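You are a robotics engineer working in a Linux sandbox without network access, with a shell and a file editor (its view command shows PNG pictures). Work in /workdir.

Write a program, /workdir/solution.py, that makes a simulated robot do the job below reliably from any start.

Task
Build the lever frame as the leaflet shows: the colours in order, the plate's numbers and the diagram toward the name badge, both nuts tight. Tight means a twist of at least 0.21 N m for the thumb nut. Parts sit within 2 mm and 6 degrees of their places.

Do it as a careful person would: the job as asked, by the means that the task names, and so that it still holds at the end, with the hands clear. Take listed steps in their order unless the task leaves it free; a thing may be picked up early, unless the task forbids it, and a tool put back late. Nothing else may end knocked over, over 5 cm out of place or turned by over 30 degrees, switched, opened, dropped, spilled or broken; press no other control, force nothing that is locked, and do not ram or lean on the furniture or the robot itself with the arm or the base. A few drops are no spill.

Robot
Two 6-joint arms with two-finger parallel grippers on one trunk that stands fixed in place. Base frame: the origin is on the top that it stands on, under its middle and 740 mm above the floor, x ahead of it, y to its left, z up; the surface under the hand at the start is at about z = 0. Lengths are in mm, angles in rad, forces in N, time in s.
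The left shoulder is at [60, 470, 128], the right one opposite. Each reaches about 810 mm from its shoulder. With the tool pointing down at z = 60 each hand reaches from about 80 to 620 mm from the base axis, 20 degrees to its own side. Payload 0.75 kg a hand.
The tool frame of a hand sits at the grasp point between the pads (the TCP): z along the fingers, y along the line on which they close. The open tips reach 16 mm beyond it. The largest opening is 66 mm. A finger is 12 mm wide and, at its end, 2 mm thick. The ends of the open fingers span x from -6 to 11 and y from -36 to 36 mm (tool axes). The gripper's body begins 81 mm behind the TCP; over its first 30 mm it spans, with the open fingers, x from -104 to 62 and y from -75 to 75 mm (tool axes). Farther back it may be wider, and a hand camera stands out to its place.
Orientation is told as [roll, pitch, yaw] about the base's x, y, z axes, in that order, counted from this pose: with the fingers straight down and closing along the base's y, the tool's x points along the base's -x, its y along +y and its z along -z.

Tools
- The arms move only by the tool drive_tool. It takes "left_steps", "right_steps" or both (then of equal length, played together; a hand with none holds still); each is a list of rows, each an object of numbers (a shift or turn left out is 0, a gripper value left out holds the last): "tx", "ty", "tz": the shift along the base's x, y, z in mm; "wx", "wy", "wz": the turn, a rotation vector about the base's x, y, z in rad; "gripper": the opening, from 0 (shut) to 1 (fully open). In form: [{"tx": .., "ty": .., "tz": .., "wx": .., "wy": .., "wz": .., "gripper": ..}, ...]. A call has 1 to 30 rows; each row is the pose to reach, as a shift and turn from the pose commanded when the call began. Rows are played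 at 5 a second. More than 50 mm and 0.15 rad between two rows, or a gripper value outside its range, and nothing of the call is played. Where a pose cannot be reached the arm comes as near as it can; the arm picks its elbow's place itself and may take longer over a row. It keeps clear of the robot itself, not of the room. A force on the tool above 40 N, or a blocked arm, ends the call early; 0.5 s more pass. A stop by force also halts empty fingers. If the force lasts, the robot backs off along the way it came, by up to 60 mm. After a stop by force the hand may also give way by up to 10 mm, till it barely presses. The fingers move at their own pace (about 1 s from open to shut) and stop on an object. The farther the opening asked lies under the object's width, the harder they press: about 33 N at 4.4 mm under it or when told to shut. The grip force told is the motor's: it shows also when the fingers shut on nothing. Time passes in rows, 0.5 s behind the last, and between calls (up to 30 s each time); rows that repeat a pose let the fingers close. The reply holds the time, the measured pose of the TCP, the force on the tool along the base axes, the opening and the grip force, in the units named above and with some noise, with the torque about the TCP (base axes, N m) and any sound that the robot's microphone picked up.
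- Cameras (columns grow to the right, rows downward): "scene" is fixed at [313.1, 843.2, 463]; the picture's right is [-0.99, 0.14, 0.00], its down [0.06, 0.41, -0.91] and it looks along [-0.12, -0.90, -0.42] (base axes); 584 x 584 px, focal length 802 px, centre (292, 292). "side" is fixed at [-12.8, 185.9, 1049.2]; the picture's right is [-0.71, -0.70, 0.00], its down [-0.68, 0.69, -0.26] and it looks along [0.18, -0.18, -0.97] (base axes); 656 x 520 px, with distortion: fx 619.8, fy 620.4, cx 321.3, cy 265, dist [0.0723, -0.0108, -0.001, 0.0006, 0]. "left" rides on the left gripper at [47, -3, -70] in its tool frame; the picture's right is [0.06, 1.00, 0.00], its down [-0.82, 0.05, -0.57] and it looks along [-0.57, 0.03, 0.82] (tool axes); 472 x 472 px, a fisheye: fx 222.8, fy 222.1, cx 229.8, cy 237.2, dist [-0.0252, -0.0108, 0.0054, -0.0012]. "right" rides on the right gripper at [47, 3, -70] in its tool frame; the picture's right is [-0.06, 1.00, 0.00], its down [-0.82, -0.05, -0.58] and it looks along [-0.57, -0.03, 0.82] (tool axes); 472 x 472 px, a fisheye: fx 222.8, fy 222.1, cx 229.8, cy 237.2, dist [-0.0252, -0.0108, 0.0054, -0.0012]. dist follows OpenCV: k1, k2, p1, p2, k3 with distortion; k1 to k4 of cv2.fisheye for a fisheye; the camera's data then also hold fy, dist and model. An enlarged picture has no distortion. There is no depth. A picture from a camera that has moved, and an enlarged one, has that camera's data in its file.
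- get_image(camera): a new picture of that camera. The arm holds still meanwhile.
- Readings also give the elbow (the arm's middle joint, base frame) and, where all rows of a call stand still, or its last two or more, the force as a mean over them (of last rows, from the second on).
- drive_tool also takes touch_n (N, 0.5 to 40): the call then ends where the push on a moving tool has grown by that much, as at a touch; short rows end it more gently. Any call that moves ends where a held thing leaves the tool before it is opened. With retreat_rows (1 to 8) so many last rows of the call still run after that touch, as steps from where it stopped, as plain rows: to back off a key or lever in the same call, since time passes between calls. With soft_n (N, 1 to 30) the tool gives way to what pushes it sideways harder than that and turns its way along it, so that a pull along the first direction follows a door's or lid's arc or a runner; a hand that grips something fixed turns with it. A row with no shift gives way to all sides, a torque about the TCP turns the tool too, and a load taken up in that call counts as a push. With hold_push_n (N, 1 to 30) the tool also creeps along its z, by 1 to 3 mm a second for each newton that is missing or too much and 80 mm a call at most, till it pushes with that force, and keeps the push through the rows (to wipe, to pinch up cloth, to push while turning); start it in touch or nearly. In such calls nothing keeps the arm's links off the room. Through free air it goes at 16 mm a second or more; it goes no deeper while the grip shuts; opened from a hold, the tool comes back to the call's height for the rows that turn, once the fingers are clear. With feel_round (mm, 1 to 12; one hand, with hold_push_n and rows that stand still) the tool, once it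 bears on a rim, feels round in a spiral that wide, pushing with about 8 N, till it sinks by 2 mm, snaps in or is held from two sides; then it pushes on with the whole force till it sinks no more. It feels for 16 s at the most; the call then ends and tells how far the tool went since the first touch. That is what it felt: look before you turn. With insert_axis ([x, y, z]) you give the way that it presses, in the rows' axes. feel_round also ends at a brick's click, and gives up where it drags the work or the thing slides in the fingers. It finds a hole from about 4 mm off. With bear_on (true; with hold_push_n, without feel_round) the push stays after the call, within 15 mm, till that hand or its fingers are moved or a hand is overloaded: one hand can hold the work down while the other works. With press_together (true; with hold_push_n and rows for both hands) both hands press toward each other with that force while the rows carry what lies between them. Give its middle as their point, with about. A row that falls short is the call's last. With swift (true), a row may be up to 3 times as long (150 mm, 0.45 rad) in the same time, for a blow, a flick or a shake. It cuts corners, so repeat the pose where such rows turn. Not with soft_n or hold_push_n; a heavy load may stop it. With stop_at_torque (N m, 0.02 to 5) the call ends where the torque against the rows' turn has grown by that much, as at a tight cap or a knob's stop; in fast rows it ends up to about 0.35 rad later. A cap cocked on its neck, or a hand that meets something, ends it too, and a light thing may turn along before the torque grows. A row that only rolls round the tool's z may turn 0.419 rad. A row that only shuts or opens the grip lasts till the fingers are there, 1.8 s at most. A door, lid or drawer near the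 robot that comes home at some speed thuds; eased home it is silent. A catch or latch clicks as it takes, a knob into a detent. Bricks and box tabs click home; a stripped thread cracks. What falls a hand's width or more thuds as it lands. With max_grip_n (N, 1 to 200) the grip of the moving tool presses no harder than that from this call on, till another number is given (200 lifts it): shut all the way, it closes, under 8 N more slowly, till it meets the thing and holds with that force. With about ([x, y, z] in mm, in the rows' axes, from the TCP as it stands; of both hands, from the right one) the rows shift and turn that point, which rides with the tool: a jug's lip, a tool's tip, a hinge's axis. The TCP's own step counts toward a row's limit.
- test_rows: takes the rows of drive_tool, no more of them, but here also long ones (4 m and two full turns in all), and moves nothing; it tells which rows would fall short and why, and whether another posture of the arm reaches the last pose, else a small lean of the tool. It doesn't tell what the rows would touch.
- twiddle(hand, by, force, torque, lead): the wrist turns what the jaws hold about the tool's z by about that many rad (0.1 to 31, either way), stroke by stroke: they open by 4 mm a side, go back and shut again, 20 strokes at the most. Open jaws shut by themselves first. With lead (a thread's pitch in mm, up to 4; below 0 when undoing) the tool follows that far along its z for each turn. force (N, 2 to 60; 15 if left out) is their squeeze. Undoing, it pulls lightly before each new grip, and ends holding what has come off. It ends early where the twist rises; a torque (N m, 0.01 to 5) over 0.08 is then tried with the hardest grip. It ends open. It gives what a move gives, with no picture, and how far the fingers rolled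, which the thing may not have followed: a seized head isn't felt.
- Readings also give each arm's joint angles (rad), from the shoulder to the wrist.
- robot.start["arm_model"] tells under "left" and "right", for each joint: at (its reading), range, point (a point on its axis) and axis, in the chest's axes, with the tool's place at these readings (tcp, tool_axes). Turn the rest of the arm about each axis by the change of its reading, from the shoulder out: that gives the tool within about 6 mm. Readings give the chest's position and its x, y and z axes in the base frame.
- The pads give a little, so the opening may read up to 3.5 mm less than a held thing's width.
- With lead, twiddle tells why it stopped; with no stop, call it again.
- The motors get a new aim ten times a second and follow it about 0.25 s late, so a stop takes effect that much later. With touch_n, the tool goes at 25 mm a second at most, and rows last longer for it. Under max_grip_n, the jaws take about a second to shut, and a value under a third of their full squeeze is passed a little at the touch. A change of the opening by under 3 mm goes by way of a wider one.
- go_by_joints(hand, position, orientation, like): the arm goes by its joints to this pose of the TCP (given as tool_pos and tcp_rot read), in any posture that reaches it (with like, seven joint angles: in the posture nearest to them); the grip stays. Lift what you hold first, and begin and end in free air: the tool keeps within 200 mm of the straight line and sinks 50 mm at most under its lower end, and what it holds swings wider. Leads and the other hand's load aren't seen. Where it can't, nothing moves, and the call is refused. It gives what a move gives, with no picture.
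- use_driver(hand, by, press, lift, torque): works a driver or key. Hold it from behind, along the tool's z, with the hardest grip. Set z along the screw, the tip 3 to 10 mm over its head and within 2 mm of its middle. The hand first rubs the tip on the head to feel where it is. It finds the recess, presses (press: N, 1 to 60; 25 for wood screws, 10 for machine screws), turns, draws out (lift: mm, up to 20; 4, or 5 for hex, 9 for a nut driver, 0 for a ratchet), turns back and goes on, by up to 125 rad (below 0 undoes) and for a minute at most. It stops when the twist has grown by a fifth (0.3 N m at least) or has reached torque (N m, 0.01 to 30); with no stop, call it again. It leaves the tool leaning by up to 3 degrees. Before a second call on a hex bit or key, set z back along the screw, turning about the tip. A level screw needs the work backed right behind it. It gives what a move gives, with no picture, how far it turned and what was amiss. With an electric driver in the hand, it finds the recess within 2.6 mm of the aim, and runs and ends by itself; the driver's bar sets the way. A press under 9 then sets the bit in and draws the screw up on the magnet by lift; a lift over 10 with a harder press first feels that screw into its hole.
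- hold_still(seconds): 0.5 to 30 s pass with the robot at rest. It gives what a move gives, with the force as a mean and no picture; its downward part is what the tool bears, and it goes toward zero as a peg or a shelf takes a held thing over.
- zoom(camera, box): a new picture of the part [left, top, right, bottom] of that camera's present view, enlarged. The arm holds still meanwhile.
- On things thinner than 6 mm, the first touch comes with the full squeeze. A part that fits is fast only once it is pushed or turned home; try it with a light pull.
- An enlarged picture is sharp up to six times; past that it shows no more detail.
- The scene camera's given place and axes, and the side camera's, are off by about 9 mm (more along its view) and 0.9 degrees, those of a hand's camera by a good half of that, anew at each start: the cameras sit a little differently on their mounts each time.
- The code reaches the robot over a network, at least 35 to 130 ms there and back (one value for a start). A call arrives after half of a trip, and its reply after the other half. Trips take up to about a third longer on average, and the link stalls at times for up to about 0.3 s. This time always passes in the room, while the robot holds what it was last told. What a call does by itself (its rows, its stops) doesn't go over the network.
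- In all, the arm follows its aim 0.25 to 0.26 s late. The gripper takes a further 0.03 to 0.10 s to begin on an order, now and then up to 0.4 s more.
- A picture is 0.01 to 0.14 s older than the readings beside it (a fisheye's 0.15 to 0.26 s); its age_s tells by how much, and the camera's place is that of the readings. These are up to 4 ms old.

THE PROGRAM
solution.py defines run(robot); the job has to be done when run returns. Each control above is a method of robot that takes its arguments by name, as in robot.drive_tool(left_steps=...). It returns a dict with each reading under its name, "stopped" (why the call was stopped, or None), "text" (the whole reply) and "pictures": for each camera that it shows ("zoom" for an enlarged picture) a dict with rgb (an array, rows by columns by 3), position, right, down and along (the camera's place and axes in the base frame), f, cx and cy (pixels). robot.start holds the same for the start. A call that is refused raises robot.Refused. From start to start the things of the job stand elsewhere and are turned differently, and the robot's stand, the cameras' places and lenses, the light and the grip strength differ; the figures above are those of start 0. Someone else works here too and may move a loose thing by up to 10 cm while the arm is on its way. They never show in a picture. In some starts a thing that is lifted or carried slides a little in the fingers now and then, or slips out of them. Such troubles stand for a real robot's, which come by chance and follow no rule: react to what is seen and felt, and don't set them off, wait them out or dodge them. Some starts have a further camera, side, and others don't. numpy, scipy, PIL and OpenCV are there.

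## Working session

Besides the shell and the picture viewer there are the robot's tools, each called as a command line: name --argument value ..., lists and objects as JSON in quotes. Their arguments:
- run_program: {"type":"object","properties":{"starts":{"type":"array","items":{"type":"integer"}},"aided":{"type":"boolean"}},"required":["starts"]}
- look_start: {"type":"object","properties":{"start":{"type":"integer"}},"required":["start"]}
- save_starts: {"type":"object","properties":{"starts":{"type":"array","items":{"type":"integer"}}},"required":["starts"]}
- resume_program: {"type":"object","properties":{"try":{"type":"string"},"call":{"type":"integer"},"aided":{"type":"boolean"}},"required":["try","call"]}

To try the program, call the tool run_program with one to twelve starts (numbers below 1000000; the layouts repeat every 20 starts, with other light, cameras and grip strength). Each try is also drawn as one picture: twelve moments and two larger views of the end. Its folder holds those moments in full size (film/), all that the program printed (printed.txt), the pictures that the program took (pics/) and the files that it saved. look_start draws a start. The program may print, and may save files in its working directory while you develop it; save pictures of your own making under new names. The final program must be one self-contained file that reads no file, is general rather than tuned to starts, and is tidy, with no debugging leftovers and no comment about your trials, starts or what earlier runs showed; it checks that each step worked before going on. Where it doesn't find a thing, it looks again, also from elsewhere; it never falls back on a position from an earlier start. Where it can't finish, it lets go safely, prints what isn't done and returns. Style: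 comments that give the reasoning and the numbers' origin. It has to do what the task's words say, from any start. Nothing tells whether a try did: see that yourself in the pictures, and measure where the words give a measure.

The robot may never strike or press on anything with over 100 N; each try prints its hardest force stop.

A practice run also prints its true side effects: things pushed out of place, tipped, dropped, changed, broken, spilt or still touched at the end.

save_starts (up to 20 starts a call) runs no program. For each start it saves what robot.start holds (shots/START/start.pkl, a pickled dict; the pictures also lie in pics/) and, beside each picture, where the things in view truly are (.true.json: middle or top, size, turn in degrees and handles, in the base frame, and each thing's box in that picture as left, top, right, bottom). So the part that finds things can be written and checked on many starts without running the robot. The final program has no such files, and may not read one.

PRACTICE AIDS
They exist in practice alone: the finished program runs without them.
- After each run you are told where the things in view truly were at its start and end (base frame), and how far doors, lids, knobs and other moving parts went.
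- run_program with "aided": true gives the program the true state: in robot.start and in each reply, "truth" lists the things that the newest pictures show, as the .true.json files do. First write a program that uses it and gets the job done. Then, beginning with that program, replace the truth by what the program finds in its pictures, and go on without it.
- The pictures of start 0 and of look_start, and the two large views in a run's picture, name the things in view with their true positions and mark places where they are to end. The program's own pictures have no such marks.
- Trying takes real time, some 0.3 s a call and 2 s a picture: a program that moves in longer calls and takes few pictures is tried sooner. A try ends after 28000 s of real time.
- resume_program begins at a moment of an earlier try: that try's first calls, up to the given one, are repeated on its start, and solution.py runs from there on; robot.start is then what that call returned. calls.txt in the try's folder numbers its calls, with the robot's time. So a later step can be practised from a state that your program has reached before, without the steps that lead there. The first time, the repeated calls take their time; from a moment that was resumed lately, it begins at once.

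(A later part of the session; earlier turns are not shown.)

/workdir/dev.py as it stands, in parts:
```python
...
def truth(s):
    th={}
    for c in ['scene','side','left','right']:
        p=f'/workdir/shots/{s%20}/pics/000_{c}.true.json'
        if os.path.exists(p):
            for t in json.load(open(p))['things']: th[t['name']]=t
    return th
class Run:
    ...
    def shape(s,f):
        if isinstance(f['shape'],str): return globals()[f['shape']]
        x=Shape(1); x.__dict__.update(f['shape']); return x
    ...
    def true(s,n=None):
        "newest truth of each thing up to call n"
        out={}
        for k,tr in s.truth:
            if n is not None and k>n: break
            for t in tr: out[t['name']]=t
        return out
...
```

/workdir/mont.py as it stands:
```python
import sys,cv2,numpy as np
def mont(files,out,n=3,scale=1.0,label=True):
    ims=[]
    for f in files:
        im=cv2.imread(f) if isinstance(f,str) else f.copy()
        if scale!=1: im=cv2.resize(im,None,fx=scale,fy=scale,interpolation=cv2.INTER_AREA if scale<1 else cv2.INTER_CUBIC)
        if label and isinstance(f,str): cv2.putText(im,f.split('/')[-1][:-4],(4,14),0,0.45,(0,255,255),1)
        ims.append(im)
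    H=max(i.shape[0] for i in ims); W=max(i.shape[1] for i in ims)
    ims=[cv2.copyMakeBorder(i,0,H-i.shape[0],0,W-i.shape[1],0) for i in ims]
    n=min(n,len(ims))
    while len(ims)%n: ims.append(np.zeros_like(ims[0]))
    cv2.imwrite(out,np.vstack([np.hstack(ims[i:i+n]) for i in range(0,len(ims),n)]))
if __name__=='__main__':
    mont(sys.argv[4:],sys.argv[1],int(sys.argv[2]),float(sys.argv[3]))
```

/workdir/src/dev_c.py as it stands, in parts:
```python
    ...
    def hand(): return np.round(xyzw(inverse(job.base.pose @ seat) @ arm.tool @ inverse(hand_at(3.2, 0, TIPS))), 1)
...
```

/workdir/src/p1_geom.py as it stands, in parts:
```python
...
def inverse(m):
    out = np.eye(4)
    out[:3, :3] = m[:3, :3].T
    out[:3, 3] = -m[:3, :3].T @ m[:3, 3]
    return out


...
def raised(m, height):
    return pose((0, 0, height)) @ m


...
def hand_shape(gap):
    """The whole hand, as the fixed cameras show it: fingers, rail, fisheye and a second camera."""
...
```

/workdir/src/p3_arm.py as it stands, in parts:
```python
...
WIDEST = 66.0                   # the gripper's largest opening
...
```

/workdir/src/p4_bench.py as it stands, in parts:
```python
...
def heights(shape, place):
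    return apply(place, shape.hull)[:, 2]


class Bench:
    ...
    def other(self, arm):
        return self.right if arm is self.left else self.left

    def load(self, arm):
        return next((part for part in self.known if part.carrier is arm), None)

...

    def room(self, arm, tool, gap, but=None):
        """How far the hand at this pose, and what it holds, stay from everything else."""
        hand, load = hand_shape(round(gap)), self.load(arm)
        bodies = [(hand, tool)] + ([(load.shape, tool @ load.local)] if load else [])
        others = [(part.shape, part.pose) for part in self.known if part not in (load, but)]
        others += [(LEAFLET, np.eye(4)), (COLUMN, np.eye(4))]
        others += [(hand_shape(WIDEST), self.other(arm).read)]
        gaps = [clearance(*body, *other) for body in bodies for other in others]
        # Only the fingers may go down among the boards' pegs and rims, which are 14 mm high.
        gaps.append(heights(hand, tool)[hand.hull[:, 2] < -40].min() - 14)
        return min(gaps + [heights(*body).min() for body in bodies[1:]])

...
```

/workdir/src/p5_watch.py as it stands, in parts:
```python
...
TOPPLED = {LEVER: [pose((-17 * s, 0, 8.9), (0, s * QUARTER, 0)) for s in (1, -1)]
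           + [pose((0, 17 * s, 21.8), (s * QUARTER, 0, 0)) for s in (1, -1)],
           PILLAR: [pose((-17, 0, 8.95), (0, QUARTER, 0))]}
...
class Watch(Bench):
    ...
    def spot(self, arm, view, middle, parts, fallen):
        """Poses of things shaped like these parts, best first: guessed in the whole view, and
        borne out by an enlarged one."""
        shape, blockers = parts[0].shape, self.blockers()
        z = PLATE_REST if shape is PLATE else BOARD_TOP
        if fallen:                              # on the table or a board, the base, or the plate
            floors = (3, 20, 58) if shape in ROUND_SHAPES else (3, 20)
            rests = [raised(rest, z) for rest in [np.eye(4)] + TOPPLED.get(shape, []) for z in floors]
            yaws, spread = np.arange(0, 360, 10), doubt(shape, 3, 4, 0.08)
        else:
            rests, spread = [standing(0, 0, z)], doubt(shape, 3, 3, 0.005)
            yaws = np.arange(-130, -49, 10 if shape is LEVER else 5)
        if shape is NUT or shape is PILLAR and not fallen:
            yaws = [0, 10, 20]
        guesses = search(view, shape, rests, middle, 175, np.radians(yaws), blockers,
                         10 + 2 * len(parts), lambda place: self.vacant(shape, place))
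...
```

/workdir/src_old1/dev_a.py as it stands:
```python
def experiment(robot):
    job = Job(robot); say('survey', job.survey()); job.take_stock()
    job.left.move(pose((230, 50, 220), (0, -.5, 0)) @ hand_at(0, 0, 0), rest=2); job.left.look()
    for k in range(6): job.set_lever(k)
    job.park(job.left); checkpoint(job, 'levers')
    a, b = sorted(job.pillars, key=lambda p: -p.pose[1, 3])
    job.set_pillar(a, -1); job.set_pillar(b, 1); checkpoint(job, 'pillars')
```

```bash
cd /workdir && cat src/p6_handle.py src/p7_steps.py
```

```text
# ----------------------------------------------------------------------------------------------
# Taking a part, however it has come to lie, and getting over mishaps
# ----------------------------------------------------------------------------------------------

TWELVE = np.arange(12) * np.pi / 6
# The hold for fitting a shape: the tool's pose in its axes, and its width between the fingers.
HOLDS = {
    LEVER: (hand_at(0, PAD_X - 2, 97, QUARTER), 6),
    PILLAR: (hand_at(PAD_X, 0, PILLAR_TOP + 3), 18),
    # Off its middle, so that the camera comes down beyond the last lever.
    PLATE: (hand_at(55, 0, TIPS - 2, np.pi), 50),
    NUT: (hand_at(PAD_X, 0, TIPS + 2.5), 29),
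    # It hangs from its middle; the hand leans, or the wrist would not reach as far as the groove.
    DIAGRAM: (pose((15, 0, DIAGRAM_TOP - 4), (0, 0.5, 0)) @ hand_at(0, 0, 0, np.pi), 5)}
# Where else the fingertips can take a shape: a point of it, and each yaw with the width there.
PINCHES = {
    LEVER: ((0, -2, 55), [(0, 11), (QUARTER, 6), (np.pi, 11), (-QUARTER, 6)]),
    PILLAR: ((0, 0, 22), [(yaw, 18) for yaw in TWELVE]),
    PLATE: ((0, 0, 3), [(0, 50), (np.pi, 50)]),
    NUT: ((0, 0, 9), [(yaw, 29) for yaw in TWELVE]),
    DIAGRAM: ((0, 0, DIAGRAM_TOP - 15), [(0, 5), (np.pi, 5)])}
# Spots on the bare strip of table between the robot and the work.
SPARE_SPOTS = [(165, 15), (150, -50), (150, 80), (135, 150), (135, -100)]


def holds(shape):
    tool, width = HOLDS[shape]
    return [(standing(0, 0, 0, yaw) @ tool, width) for yaw in (TWELVE if shape in ROUND_SHAPES else [0])]


def pinches(shape, leans):
    """Makeshift holds, with the hand leaning either way and the tips 5 mm beyond the point."""
    point, sides = PINCHES[shape]
    return [(standing(*point, yaw) @ pose(turn=(0, way * lean, 0)) @ hand_at(PAD_X, 0, TIPS - 5), width)
            for yaw, width in sides for lean in leans for way in (1, -1)]


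def grasps_by_rank(shape):
    """First the holds for fitting. Then those that can stand the part on the table: at 0.8 rad the
    hand leans as much on taking a lying part as on standing it up. Last, those that only move it."""
    return holds(shape), pinches(shape, (0.1, 0.35, 0.8)), pinches(shape, (1.25, QUARTER))


class Handling(Watch):
    def worth(self, arm, tool, gap, part):
        """How handy this pose of the hand is; -inf if it leans too far or has no room."""
        if tool[2, 2] > -0.55 or abs(tool[2, 1]) > 0.4:
            return -np.inf
        room = self.room(arm, tool, gap, part)
        return min(room, 12) - 3 * abs(roll_of(tool)) - 8 * tool[2, 2] if room > -3 else -np.inf

    def choose(self, arm, part, place, grasps):
        """The handiest of these grasps of a part at place, with its width and the fingers' opening."""
        floor = heights(part.shape, place).min()
        for spare in (22, 10):                  # between two levers there is room for 10 mm only
            options = []
            for grasp, width in grasps:
                tool, opening = place @ grasp, min(width + spare, WIDEST)
                if floor < PLATE_REST - 6:      # on a flat surface, the tips stay just above it
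                    tool = raised(tool, max(0, floor + 1 - apply(tool, (PAD_X, 0, TIPS))[2]))
                options.append((self.worth(arm, tool, opening, part), tool, width, opening))
            for worth, tool, width, opening in sorted(options, key=lambda option: -option[0]):
                if worth > -np.inf and arm.reaches(tool) and arm.reaches(raised(tool, 50)):
                    return inverse(place) @ tool, width, opening
        return None

    def pick(self, arm, part, grasp, width, opening):
        self.park(self.other(arm))
        over = heights(part.shape, part.pose).max() - apply(part.pose @ grasp, (0, 0, TIPS))[2]
        self.travel(arm, self.in_the_clear(arm, raised(part.pose @ grasp, over + 18), opening), opening)
        if self.glance(arm, part).support <= 0.55:
            self.miss(part, "is not where it was")
        tool = part.pose @ grasp
        arm.move(pose((0, 0, arm.pose[2, 3] - tool[2, 3])) @ tool, raised(tool, over), tool, pace=12)
        arm.settle(tool, 0.9)
        arm.grip(0)
        say('gap', arm.gap, np.round(xyzw(inverse(tool) @ arm.pose), 1))
        if not width - 3.5 < arm.gap < width + 2:           # the pads give by up to 3.5 mm
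            self.miss(part, f"is {width} mm wide, but the fingers closed to {arm.gap:.0f} mm")
        part.goes_with(arm)
        # The fingers draw the part into their middle.
        part.local[1, 3] -= apply(part.local, apply(grasp, (0, 0, TIPS)))[1]
        here = arm.pose
        arm.move(raised(here, 16), pace=6, rest=0)          # gently off its peg or out of its rim
        arm.move(self.in_the_clear(arm, raised(here, 32), arm.gap), pace=20)

    def hold(self, arm):
        """The tool's pose in the axes of the part that it holds."""
        part = self.load(arm)
        grasp = inverse(part.local)
        if part.shape in ROUND_SHAPES:          # however a round part is turned, the hand is not
            grasp = standing(0, 0, 0, -roll_of(grasp)) @ grasp
        return grasp

    def let_go(self, arm, wider, rise):
        self.load(arm).goes_with(None)
        arm.grip(min(arm.gap + wider, WIDEST))
        if rise:
            arm.move(raised(arm.pose, rise), pace=12)

    def spare_place(self, arm, taker):
        """Where to put the held part so that taker gets a better hold of it; upright if it can be."""
        part = self.load(arm)
        fitting, standing_up, _ = grasps_by_rank(part.shape)
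        rests = [(np.eye(4), fitting)] + [(rest, standing_up) for rest in TOPPLED.get(part.shape, [])]
        grasp, options = inverse(part.local), []
        for rest, wanted in rests:
            if part.shape is PILLAR and rest is not rests[0][0]:    # it lies on any of its sides
                rest = min((rest @ standing(0, 0, 0, yaw) for yaw in TWELVE), key=lambda m: (m @ grasp)[2, 2])
            for spot in SPARE_SPOTS:
                places = [standing(*spot, 0, yaw) @ rest for yaw in TWELVE]
                options = [(self.worth(arm, raised(place @ grasp, 8), arm.gap + 16, None), place)
                           for place in places]
                for worth, place in sorted(options, key=lambda option: -option[0]):
                    if worth > 4 and arm.reaches(place @ grasp):
                        part.carrier, local = None, part.local
                        choice = self.choose(taker, part, place, wanted)
                        part.carrier, part.local = arm, local
                        if choice:
                            return place
        raise Trouble(f"there is no room to put the {part.name} down")

    def set_down(self, arm, taker):
        part = self.load(arm)
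        self.park(self.other(arm))
        place = self.spare_place(arm, taker)

        def at(z):
            return raised(place, z) @ inverse(part.local)

        self.travel(arm, at(35))
        self.sight(arm)
        arm.move(at(5), pace=12)
        arm.settle(at(5), 2, tries=2)
        arm.move(at(-1.5), touching=True, pace=2)
        top = heights(part.shape, place).max() - apply(arm.pose, (0, 0, TIPS))[2]
        self.let_go(arm, 16, top + 25)
        part.pose = pose((*(part.pose - place)[:2, 3], 0)) @ place

    def fetch(self, arm, part):
        """Gets the part into this hand, in the hold for fitting it. If it lies out of the hand's
        reach, as the left stud's parts do, or has toppled, it goes by way of the table."""
        for _ in range(4):
            if part.carrier is arm:
                off = difference(self.hold(arm), HOLDS[part.shape][0])
                if np.linalg.norm(off[:3]) < 20 and np.linalg.norm(off[3:]) < 0.2:
                    return
            if part.carrier in self.arms:
                self.set_down(part.carrier, arm)
            self.find([part])
            for hand, grasps in ((hand, grasps) for grasps in grasps_by_rank(part.shape)
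                                 for hand in (arm, self.other(arm))):
                choice = self.choose(hand, part, part.pose, grasps)
                if choice:
                    self.pick(hand, part, *choice)
                    break
            else:
                self.miss(part, "lies where no hand can get at it")
        raise Trouble(f"the {arm.side} hand gets no good hold of the {part.name}")

    def recover(self, part):
        """After a mishap with this part: frees the hands, and looks at what may have moved."""
        for arm in self.arms:
            arm.note(self.robot.hold_still(seconds=0.5))
            load = self.load(arm)
            if load and arm.gap < 1.5:
                load.goes_with(None)
                self.known.remove(load)
            if not self.load(arm) and arm.gap < WIDEST - 10:
                arm.grip(arm.gap + 10)
            self.back_off(arm)
        if self.base not in self.known:
            self.find_base()
        if part.carrier in self.arms:
            return
        # What fell may have knocked its neighbours over.
        near = [other for other in self.known if other.carrier is None and other is not self.base
                and np.linalg.norm((other.pose - part.pose)[:2, 3]) < 130]
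        arm, _ = next(self.lookouts(part.pose[:2, 3]))
        gone = [other for other in near if 0 < self.glance(arm, other).support <= 0.4]
        self.known = [other for other in self.known if other not in gone]
        self.find([part] + [other for other in gone if other is not part])

# ----------------------------------------------------------------------------------------------
# The leaflet's steps
# ----------------------------------------------------------------------------------------------

PLATE_Z = SLAB_TOP + PILLAR_TOP
NUT_Z = PLATE_Z + PLATE_TOP
THREAD_START = 65.0             # a nut slides this far down its stud before the thread takes it
LEDGE = 57.5                    # under its thread the stud is thicker, and a hole can catch there
STROKE = np.pi / 6              # either way; any farther and the fingers meet the end lever
TIGHT = 0.31                    # N m: half as much again as asked, and short of the fingers' slip


class Job(Handling):
    def dip_in(self, arm, eye, part, seat, corner, mouth, lean, way):
        """Sockets and groove have under 0.5 mm of play and no chamfer, and the arm is good to 1 mm.
        So the part leans, dips its lowest corner in, slides it into the mouth's corner, and stands up.

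        way: the corner's places, in mm inward of and above the mouth's corner, and the lean's share."""
        inward, mark = -np.sign(corner), apply(seat, mouth)

        def at(x, y, z, share):
            dipped = pose(np.add(mouth, [x * inward[0], y * inward[1], z]), share * np.radians(lean))
            return self.base.pose @ seat @ dipped @ pose(np.negative(corner)) @ self.hold(arm)

        self.travel(arm, at(*way[0]))
        if eye is not arm:
            self.travel(eye, self.base.pose @ pose((-60, -85, 225), (0.7, 0, 0)) @ hand_at(0, 0, 0, QUARTER), WIDEST)
            self.sight(arm, mark, eye)
        for _ in range(4):
            arm.move(at(2, 2, 9, 1), pace=10)
            self.sight(arm, mark, eye)
            arm.move(at(2, 2, 3, 1), pace=5)
            arm.settle(at(2, 2, 3, 1), 0.8, apply(part.local, corner), turn=0.015 if eye is arm else 0.008)
            arm.move(*[at(*place) for place in way[1:]], at(-0.5, -0.5, -mouth[2] - 0.5, 0),
                     touching=True, pace=1.5)
            self.sight(arm, mark, eye)
            say('SEAT', part.name, np.round(xyzw(inverse(self.base.pose @ seat) @ part.pose), 1))
            if self.height(part) < SLAB_TOP + 6:            # on the rim it would be 12 mm up
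                self.let_go(arm, 9, 50)
                return self.confirm(eye, part, seat, 4)
            arm.move(at(0, 0, 6, 0), touching=True, pace=5)
        raise Trouble(f"the {part.name} does not go in")

    def set_lever(self, lever, x):
        self.fetch(self.left, lever)
        way = [(12, 0, 24, 0.5), (2, 2, -2.5, 1), (-2, -2, -5, 1), (-1.5, -1.5, -9, 0.5)]
        self.dip_in(self.left, self.left, lever, standing(x, ROW_Y, SLAB_TOP), (-9, -22, 0),
                    (-9.3, -22.3, GRID_TOP - SLAB_TOP), (3, -4.5, 0), way)

    def set_diagram(self, diagram):
        """The hand that holds the diagram sees it edge-on, so the other one watches from the front.
        It swings in the fingers if its foot drags, so it goes to one wall after the other."""
        self.fetch(self.right, diagram)
        way = [(2, 0, 24, 0.5), (3, 2, -2.5, 1), (3, -2, -4, 1), (2, -0.3, -5, 1), (-2, -0.3, -6, 1),
               (-2, -0.5, -9, 0.9)]
        self.dip_in(self.right, self.left, diagram, standing(0, GROOVE_Y, SLAB_TOP), (80, 6, 0),
                    (80.4, 6.4, GROOVE_TOP - SLAB_TOP), (-6, 3, 0), way)

    def over(self, arm, axis):
        """A function that gives the hand's pose for the held part at a height on this axis of the base."""
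        return lambda z, x=0, y=0: self.base.pose @ axis @ pose((x, y, z)) @ self.hold(arm)

    def slip_on(self, arm, axis, top, mark, lookout):
        """Lines the held part's holes up over what ends at height top, and slips it on by 8 mm.

        lookout: how far above and beside that the part is while the camera takes aim."""
        part, at = self.load(arm), self.over(arm, axis)
        for _ in range(6):
            arm.move(at(top + lookout[0], lookout[1]), pace=10)
            self.sight(arm, mark)
            arm.move(at(top + 3), pace=5)
            arm.settle(at(top + 3), 0.5, part.local[:3, 3], turn=0.006 if part.shape is PLATE else 0.015)
            say('over', np.round(xyzw(inverse(self.base.pose @ axis) @ part.pose), 1))
            arm.move(at(top - 8), touching=True, pace=1.5)
            self.sight(arm)
            say('ON', np.round(xyzw(inverse(self.base.pose @ axis) @ part.pose), 1), round(self.height(part) - top, 1))
            if self.height(part) < top - 3:
                return
            arm.move(at(top + 6), touching=True, pace=5)
        raise Trouble(f"the {part.name} does not slip on")

    def pass_ledge(self, arm, axis):
        """Lowers the held part to the plate's height, 5 mm under the ledge; if it catches, stirs it."""
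        part, at = self.load(arm), self.over(arm, axis)
        for radius in (0, 1.5, 2.5, 3.5):
            stir = [at(LEDGE - 3, radius * np.cos(a), radius * np.sin(a)) for a in TWELVE if radius]
            arm.move(*stir, at(PLATE_Z - 2), touching=True, pace=2)
            self.sight(arm)
            say('LEDGE', radius, np.round(xyzw(inverse(self.base.pose @ axis) @ part.pose), 1), round(self.height(part), 1))
            if self.height(part) < LEDGE - 2:
                return
        raise Trouble(f"the {part.name} catches on a stud")

    def stud(self, side):
        """The hand that works at a stud, and the stud's axes: its camera goes on the outer side."""
        arm = self.right if side > 0 else self.left
        return arm, standing(side * STUD_X, ROW_Y, 0, np.pi * (side > 0))

    def put_on_stud(self, part, side):
        arm, stud = self.stud(side)
        self.fetch(arm, part)
        self.travel(arm, self.over(arm, stud)(STUD_TOP + 32, 12))
        # From 20 mm above and 12 mm aside, the camera sees the stud's top past the part.
        self.slip_on(arm, stud, STUD_TOP, apply(stud, (0, 0, STUD_TOP)), (20, 12))

    def set_pillar(self, pillar, side):
        arm, stud = self.stud(side)
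        self.put_on_stud(pillar, side)
        self.pass_ledge(arm, stud)
        arm.move(self.over(arm, stud)(SLAB_TOP - 1), touching=True, pace=4)
        self.let_go(arm, 12, 45)
        self.confirm(arm, pillar, raised(stud, SLAB_TOP), 5)

    def set_plate(self, plate):
        arm, row, top = self.right, standing(0, ROW_Y, 0), SLAB_TOP + LEVER_TOP
        handles = row @ pose((0, 2, 0))         # the middle of the levers' handles and catches
        mark = (STUD_X, ROW_Y, STUD_TOP)
        self.fetch(arm, plate)
        at = self.over(arm, handles)
        self.travel(arm, at(top + 22))
        self.sight(arm, mark)
        self.slip_on(arm, handles, top, mark, (9, 0))
        arm.move(at(top - 35, 0, -1), at(STUD_TOP + 12, 0, -2), touching=True, pace=4)
        self.slip_on(arm, row, STUD_TOP, mark, (8, 0))
        self.pass_ledge(arm, row)
        self.let_go(arm, 12, 95)
        self.confirm(arm, plate, raised(row, PLATE_Z), 3)

    def set_nut(self, nut, side):
        arm, stud = self.stud(side)
        place = inverse(self.base.pose @ stud) @ nut.pose
        if nut.carrier in self.arms or np.linalg.norm(place[:2, 3]) > 5 or place[2, 3] > STUD_TOP - 3:
            self.put_on_stud(nut, side)
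            self.let_go(arm, 11, 0)
            z = THREAD_START
        else:                                   # its thread may have taken, so it is not pulled off
            z = np.clip(place[2, 3], NUT_Z, THREAD_START)
            self.park(self.other(arm))
            above = self.base.pose @ stud @ raised(HOLDS[NUT][0], z + 25)
            self.travel(arm, self.in_the_clear(arm, above, 39), 39)
            arm.move(above, pace=10)
        self.tighten(arm, nut, stud, z + self.confirm(arm, nut, raised(stud, z), 4))

    def tighten(self, arm, nut, stud, z):
        """Runs the nut down with a light grip, which slips when it is home, and then tightens it.

        With a pitch of 1.25 mm it takes some 40 strokes; after every ten the hand takes aim anew."""
        def at(turn, height):
            return self.base.pose @ stud @ standing(0, 0, height, turn) @ hand_at(PAD_X - 0.5, 0, TIPS)

        idle, home = [], False                  # idle: the wrist's own friction, read as a torque
        for _ in range(12):
            tips = aim = max(z, NUT_Z + 4)
            arm.move(at(STROKE, tips), pace=5, grip=39)
            arm.settle(at(STROKE, tips), 0.7)
            if home:
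                for turn in np.arange(STROKE, -STROKE, -0.05):      # 0.07 N m a step once it is seated
                    before = arm.torque
                    arm.twist(at(turn, tips), grip=0 if turn == STROKE else None)
                    say('   t', round(np.degrees(turn)), arm.torque, arm.gap, np.round(xyzw(inverse(at(turn, tips)) @ arm.pose), 1))
                    if (before + arm.torque) / 2 - np.median(idle) > TIGHT:
                        arm.grip(39)
                        arm.move(raised(at(0, tips), 25), pace=10)
                        return self.confirm(arm, nut, raised(stud, NUT_Z), 3)
                home = False
            else:
                for _ in range(10):
                    arm.twist(at(-STROKE, aim), grip=0, squeeze=12)
                    say('   s', arm.torque, arm.gap, np.round(xyzw(inverse(at(-STROKE, tips)) @ arm.pose), 1))
                    if arm.gap < 24:
                        raise Trouble("the nut is not between the fingers")
                    idle.append(arm.torque)
                    home = arm.torque > min(np.median(idle), 0.06) + 0.08
                    if home:
                        break
                    aim += 0.4 * difference(at(-STROKE, tips), arm.pose)[2]
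                    arm.twist(at(STROKE, aim), grip=39)
            arm.twist(at(0, aim), grip=39)
            z += self.confirm(arm, nut, raised(stud, z), 4)
            say('nut z', round(z, 1))
        raise Trouble("the nut does not get tight")

    def take_stock(self):
        if self.base not in self.known:
            self.survey()
        self.find(self.levers)
        self.find([self.diagram, self.plate] + self.pillars + self.nuts)

    def steps(self):
        """What the leaflet shows, in its order: each step's name, its method, the part and its place."""
        steps = [(f"the {lever.name}", self.set_lever, lever, x) for lever, x in zip(self.levers, SOCKET_X)]
        sides = (("left", -1), ("right", 1))
        for parts in (self.pillars, self.nuts):
            parts.sort(key=lambda part: -part.pose[1, 3])
        steps += [(f"the {name} pillar", self.set_pillar, p, side) for p, (name, side) in zip(self.pillars, sides)]
        steps += [("the plate", self.set_plate, self.plate)]
        steps += [(f"the {name} nut", self.set_nut, n, side) for n, (name, side) in zip(self.nuts, sides)]
        return steps + [("the diagram", self.set_diagram, self.diagram)]

    def manage(self, step, *arguments):
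        """Tries a step up to six times, and returns whether it worked."""
        for attempt in range(6):
            try:
                if attempt and arguments:
                    self.recover(arguments[0])
                step(*arguments)
                return True
            except (Trouble, self.robot.Refused) as trouble:
                print("Setback:", trouble)
                say('TROUBLE', trouble, report(self, *arguments[:1]))
        return False

    def withdraw(self):
        """Leaves both hands empty and clear of the work."""
        for arm in self.arms:
            for step in (self.free_hand, self.park):
                self.manage(functools.partial(step, arm))

    def free_hand(self, arm):
        if self.load(arm) and arm.gap > 1.5:
            self.back_off(arm)
            self.set_down(arm, arm)
        elif arm.pose[2, 3] < 150:
            arm.grip(min(arm.gap + 10, WIDEST))
            self.back_off(arm)


def run(robot):
    job = Job(robot)
    stocked = job.manage(job.take_stock)
    steps = job.steps()
    while stocked and steps and job.manage(*steps[0][1:]):
        print("Fitted:", steps.pop(0)[0])
    job.withdraw()
    print("Not done: " + ", ".join(step[0] for step in steps) if steps else "The lever frame is built.")
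```

```bash
cd /workdir && cat src/dev_a.py; cat dev.py; ls runs | tail -30
```

```text
def T(): return {t['name'] + str(i): t for i, t in enumerate(LOG['truth'][-1][1])} if LOG['truth'] else {}
def cheat(job, part, why):
    "development only: after a trouble, take the part's true place"
    say('TROUBLE', why)
    for arm in (job.left, job.right):
        load = job.load(arm)
        if load and arm.gap < 1.5: load.goes_with(None); say('LOST', load.name)
        if np.linalg.norm(arm.pose[:2, 3] - (290, 310 if arm is job.left else -300)) > 40 or arm.pose[2, 3] < 200:
            arm.move(raised(arm.pose, 40), pace=12); arm.look()
    SPY[0].get_image(camera='scene')
    if 'side' in SPY[0].start['pictures']: SPY[0].get_image(camera='side')
    seen = {}
    for n, tr in LOG['truth'][-4:]:
        for t in tr: seen[(t['name'], *np.round(t['centre'], -1))] = t
    word = part.name.split()[0]
    mine = [t for t in seen.values() if word in t['name'] or 'base' in t['name']]
    say('TRUTH', [(t['name'], t['centre'], t['yaw'], t['tilt']) for t in mine], 'thought', np.round(xyzw(part.pose)))
    checkpoint(job, 'trouble%d' % SPY[0].n)
    if part.carrier in (job.left, job.right): return
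    half = part.shape.hull[:, 2].max() / 2
    others = [p.pose[:2, 3] for p in job.parts if p is not part and p.shape is part.shape]
    mine = [t for t in mine if 'base' not in t['name'] and all(np.linalg.norm(o - t['centre'][:2]) > 12 for o in others)]
    if not mine or mine[0]['tilt'] > 4: raise SystemExit
    t = mine[0]; part.goes_with(None); part.pose = standing(*t['centre'][:2], t['centre'][2] - half, np.radians(t['yaw']))
def experiment(robot):
    job = Job(robot); job.survey(); job.take_stock()
    job.left.move(pose((230, 50, 220), (0, -.5, 0)) @ hand_at(0, 0, 0), rest=2); job.left.look(); job.left.look(corners(np.eye(4), (430, 560), (-120, 220), (80, 240)))
    job.pillars.sort(key=lambda p: -p.pose[1, 3]); job.nuts.sort(key=lambda p: -p.pose[1, 3])
    steps = [(job.set_lever, l, x) for l, x in zip(job.levers, SOCKET_X)] + [(job.set_pillar, p, s) for p, s in zip(job.pillars, (-1, 1))] + [(job.set_plate, job.plate)]
    for nut, s in zip(job.nuts, (-1, 1)): steps += [(job.set_nut, nut, s), (job.tighten, nut, s)]
    steps += [(job.set_diagram, job.diagram)]
    for k, (step, *a) in enumerate(steps):
        say('STEP', k, step.__name__)
        for _ in range(3):
            try: step(*a); break
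            except Trouble as t:
                try: cheat(job, a[0], t)
                except SystemExit: return
        else: return
        if k in (5, 7, 8, 12): checkpoint(job, 'step%d' % k)
    job.park(job.right); say('DONE')
import sys,pickle,json,time,glob,os
import numpy as np, cv2
for f in sorted(glob.glob('/workdir/src/p[0-9]*.py')): exec(open(f).read())
from mont import mont
np.set_printoptions(precision=2,suppress=True,linewidth=170)
def xyzw(m): return np.r_[m[:3,3],np.degrees(turn_of(m))]
def overlay(view,items,scale=1,im=None):
    if im is None: im=cv2.resize(view.lens['rgb'][:,:,::-1],None,fx=scale,fy=scale,interpolation=cv2.INTER_CUBIC)
    for shape,place,bl in items:
        o=Outline(view,shape,place,bl)
        if not len(o.pixels): continue
        d=view.edge_offsets(o.pixels,o.normals,2)
        for u,n,e,w in zip(o.pixels,o.normals,d,o.weights):
            if w<0.05: continue
            p=(u+0.5)*scale-0.5; t=np.array([-n[1],n[0]])*1.2*scale**.5
            cv2.line(im,tuple(np.round((p-t)*16).astype(int)),tuple(np.round((p+t)*16).astype(int)),(0,255,0) if abs(e)<0.7 else (0,0,255),1,cv2.LINE_AA,4)
    return im
def truth(s):
    th={}
    for c in ['scene','side','left','right']:
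        p=f'/workdir/shots/{s%20}/pics/000_{c}.true.json'
        if os.path.exists(p):
            for t in json.load(open(p))['things']: th[t['name']]=t
    return th
class Run:
    def __init__(s,name):
        s.dir=glob.glob(f'/workdir/runs/{name}')[0]; s.log=pickle.load(open(s.dir+'/log.pkl','rb')); s.__dict__.update(s.log); s.start=int(s.dir.split('start')[-1])
        files=sorted(glob.glob(s.dir+'/pics/*.png'),key=lambda f:int(os.path.basename(f).split('_')[0]))
        calls=s.log.get('pics') or [int(l.split()[0]) for l in open(s.dir+'/calls.txt') if l.split()[-1] in('zoom','get_image')]
        s.file=dict(zip(calls[::-1],files[::-1]))
    def rgb(s,lens): return cv2.imread(s.file[lens['call']])[:,:,::-1].copy()
    def view(s,v): return View(dict(v[0],rgb=s.rgb(v[0])),v[1],v[2])
    def shape(s,f):
        if isinstance(f['shape'],str): return globals()[f['shape']]
        x=Shape(1); x.__dict__.update(f['shape']); return x
    def show(s,n,scale=1):
        "all fits made on the picture of call n"
        im=None
        for f in s.fits:
            for v in f['views']:
                if v[0]['call']==n: im=overlay(s.view(v),[(s.shape(f),f['pose'],f['blockers'])],scale,im)
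        if im is None: im=cv2.resize(cv2.imread(s.file[n]),None,fx=scale,fy=scale)
        cv2.putText(im,str(n),(4,16),0,0.55,(0,255,255),2); return im
    def true(s,n=None):
        "newest truth of each thing up to call n"
        out={}
        for k,tr in s.truth:
            if n is not None and k>n: break
            for t in tr: out[t['name']]=t
        return out
def mkarm(fr):
    a=object.__new__(Arm); a.__dict__.update(fr[3]); return a

def say(*a): print(*a)
def thaw(o, seen):
    if isinstance(o, tuple) and o and isinstance(o[0], str) and o[0][:1] == '@':
        if o[0] == '@spy': return None
        if o[0] == '@shape': return globals()[o[1]]
        if o[2] not in seen:
            seen[o[2]] = x = object.__new__(globals()[o[1]]); x.__dict__.update(thaw(o[3], seen))
        return seen[o[2]]
    if isinstance(o, dict): return {k: thaw(v, seen) for k, v in o.items()}
    if isinstance(o, list): return [thaw(v, seen) for v in o]
    return o
def loadjob(run,name='fail'): return thaw(pickle.load(open(glob.glob(f'/workdir/runs/{run}')[0]+f'/ck_{name}.pkl','rb'))[1],{})
008_start0
008_start1
008_start3
008_start5
009_start1
009_start5
010_start6
010_start7
011_start8
011_start9
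012_start10
012_start11
013_start16
014_start16
014_start17
015_start12
015_start16
016_start12
017_start12
018_start17
019_start17
020_start17
021_start17
022_start17
023_start17
024_start14
024_start18
024_start19
024_start2
025_start18
```

View /workdir/start0/pics/000_scene.png

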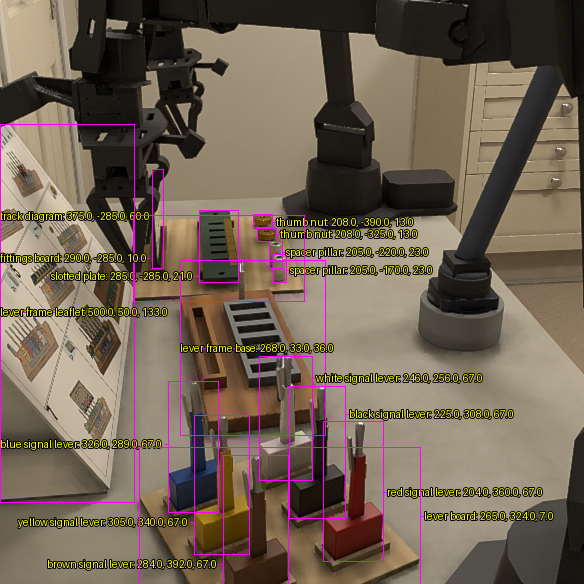

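```bash
cd /workdir && python3 - <<'E'
import re
def sub(f,a,b,n=1):
    s=open(f).read(); assert s.count(a)>=1,(f,a); open(f,'w').write(s.replace(a,b) if n==0 else s.replace(a,b,n))
sub('src/p4_bench.py','''    def room(self, arm, tool, gap, but=None):
        """How far the hand at this pose, and what it holds, stay from everything else."""''','''    def room(self, arm, tool, gap, but=()):
        """How far the hand at this pose, and what it holds, stay from everything but these things."""''')
sub('src/p4_bench.py','''for part in self.known if part not in (load, but)]''','''for part in self.known if part not in (load, *but)]''')
sub('src/p4_bench.py','''        others += [(hand_shape(WIDEST), self.other(arm).read)]
''','''        others += [(hand_shape(WIDEST), hand.read) for hand in self.arms if hand not in (arm, *but)]
''')
sub('src/p4_bench.py','''        hand, load = hand_shape(round(gap)), self.load(arm)
        bodies = [(hand, tool)]''','''        shape, load = hand_shape(round(gap)), self.load(arm)
        bodies = [(shape, tool)]''')
sub('src/p4_bench.py','''heights(hand, tool)[hand.hull[:, 2] < -40]''','''heights(shape, tool)[shape.hull[:, 2] < -40]''')
sub('src/p6_handle.py','''room = self.room(arm, tool, gap, part)
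''','''room = self.room(arm, tool, gap, (part, self.other(arm)))       # that one will step aside
''')
sub('src/p6_handle.py','''grasp, options = inverse(part.local), []''','''grasp = inverse(part.local)''')
sub('src/p5_watch.py','''rests = [raised(rest, z) for rest in [np.eye(4)] + TOPPLED.get(shape, []) for z in floors]''','''rests = [raised(rest, floor) for rest in [np.eye(4)] + TOPPLED.get(shape, []) for floor in floors]''')
s=open('src/p3_arm.py').read()
if not s.endswith('\n'): open('src/p3_arm.py','a').write('\n')
E
python3 - <<'E'
import pickle,json
s=pickle.load(open('/workdir/shots/0/start.pkl','rb'))
print(s.keys()); print({k:v for k,v in s['pictures']['left'].items() if k!='rgb'})
import sys; sys.path.insert(0,'/workdir')
from dev import truth
for k,t in truth(0).items(): print(k,{a:b for a,b in t.items() if a in('centre','yaw','size','tilt','middle','turn')})
print(json.load(open('/workdir/shots/0/pics/000_scene.true.json'))['things'][:2])
E
```

```text
dict_keys(['stopped', 'text', 'time', 'left_tool_pos', 'left_tcp_rot', 'left_ft_force', 'left_ft_torque', 'left_finger_gap', 'left_grasp_force', 'left_joint angles', 'left_elbow', 'right_tool_pos', 'right_tcp_rot', 'right_ft_force', 'right_ft_torque', 'right_finger_gap', 'right_grasp_force', 'right_joint angles', 'right_elbow', 'chest position', 'chest axes', 'pictures', 'arm_model'])
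{'position': array([320.8, 194.9, 287.8]), 'right': array([-0.0555,  0.9983,  0.0127]), 'down': array([0.824 , 0.0386, 0.5653]), 'along': array([ 0.5638,  0.0418, -0.8249]), 'f': 222.8, 'cx': 229.8, 'cy': 237.2, 'fy': 222.1, 'dist': array([-0.0252, -0.0108,  0.0054, -0.0012]), 'model': 'fisheye', 'age_s': 0.19}
lever frame base {'centre': [268.0, 33.0, 36.0], 'size': [290.0, 120.0, 72.0], 'yaw': -85.0, 'tilt': 0}
yellow signal lever {'centre': [305.0, 340.0, 67.0], 'size': [18.0, 44.0, 121.0], 'yaw': -68.0, 'tilt': 0}
red signal lever {'centre': [204.0, 360.0, 67.0], 'size': [18.0, 44.0, 121.0], 'yaw': -68.0, 'tilt': 0}
blue signal lever {'centre': [326.0, 289.0, 67.0], 'size': [18.0, 44.0, 121.0], 'yaw': -68.0, 'tilt': 0}
black signal lever {'centre': [225.0, 308.0, 67.0], 'size': [18.0, 44.0, 121.0], 'yaw': -68.0, 'tilt': 0}
brown signal lever {'centre': [284.0, 392.0, 67.0], 'size': [18.0, 44.0, 121.0], 'yaw': -68.0, 'tilt': 0}
white signal lever {'centre': [246.0, 256.0, 67.0], 'size': [18.0, 44.0, 121.0], 'yaw': -68.0, 'tilt': 0}
slotted plate {'centre': [285.0, -285.0, 21.0], 'size': [272.0, 50.0, 5.0], 'yaw': -90.0, 'tilt': 0}
spacer pillar {'centre': [205.0, -220.0, 23.0], 'size': [18.0, 18.0, 34.0], 'yaw': -90.0, 'tilt': 0}
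track diagram {'centre': [375.0, -285.0, 60.0], 'size': [160.0, 12.0, 108.0], 'yaw': -90.0, 'tilt': 0}
thumb nut {'centre': [208.0, -390.0, 13.0], 'size': [30.0, 30.0, 14.0], 'yaw': 90.0, 'tilt': 0}
lever frame leaflet {'centre': [500.0, 50.0, 133.0], 'size': [420.0, 193.0, 265.0], 'yaw': -90.0, 'tilt': 0}
fittings board {'centre': [290.0, -285.0, 10.0], 'size': [300.0, 230.0, 20.0], 'yaw': -90.0, 'tilt': 0}
lever board {'centre': [265.0, 324.0, 7.0], 'size': [180.0, 170.0, 13.0], 'yaw': -68.0, 'tilt': 0}
[{'name': 'lever frame base', 'centre': [268.0, 33.0, 36.0], 'size': [290.0, 120.0, 72.0], 'yaw': -85.0, 'tilt': 0, 'foot_top_z': [0.0, 72.0], 'box': [180, 260, 325, 435]}, {'name': 'yellow signal lever', 'centre': [305.0, 340.0, 67.0], 'size': [18.0, 44.0, 121.0], 'yaw': -68.0, 'tilt': 0, 'foot_top_z': [6.0, 127.0], 'box': [194, 415, 249, 554]}]
```

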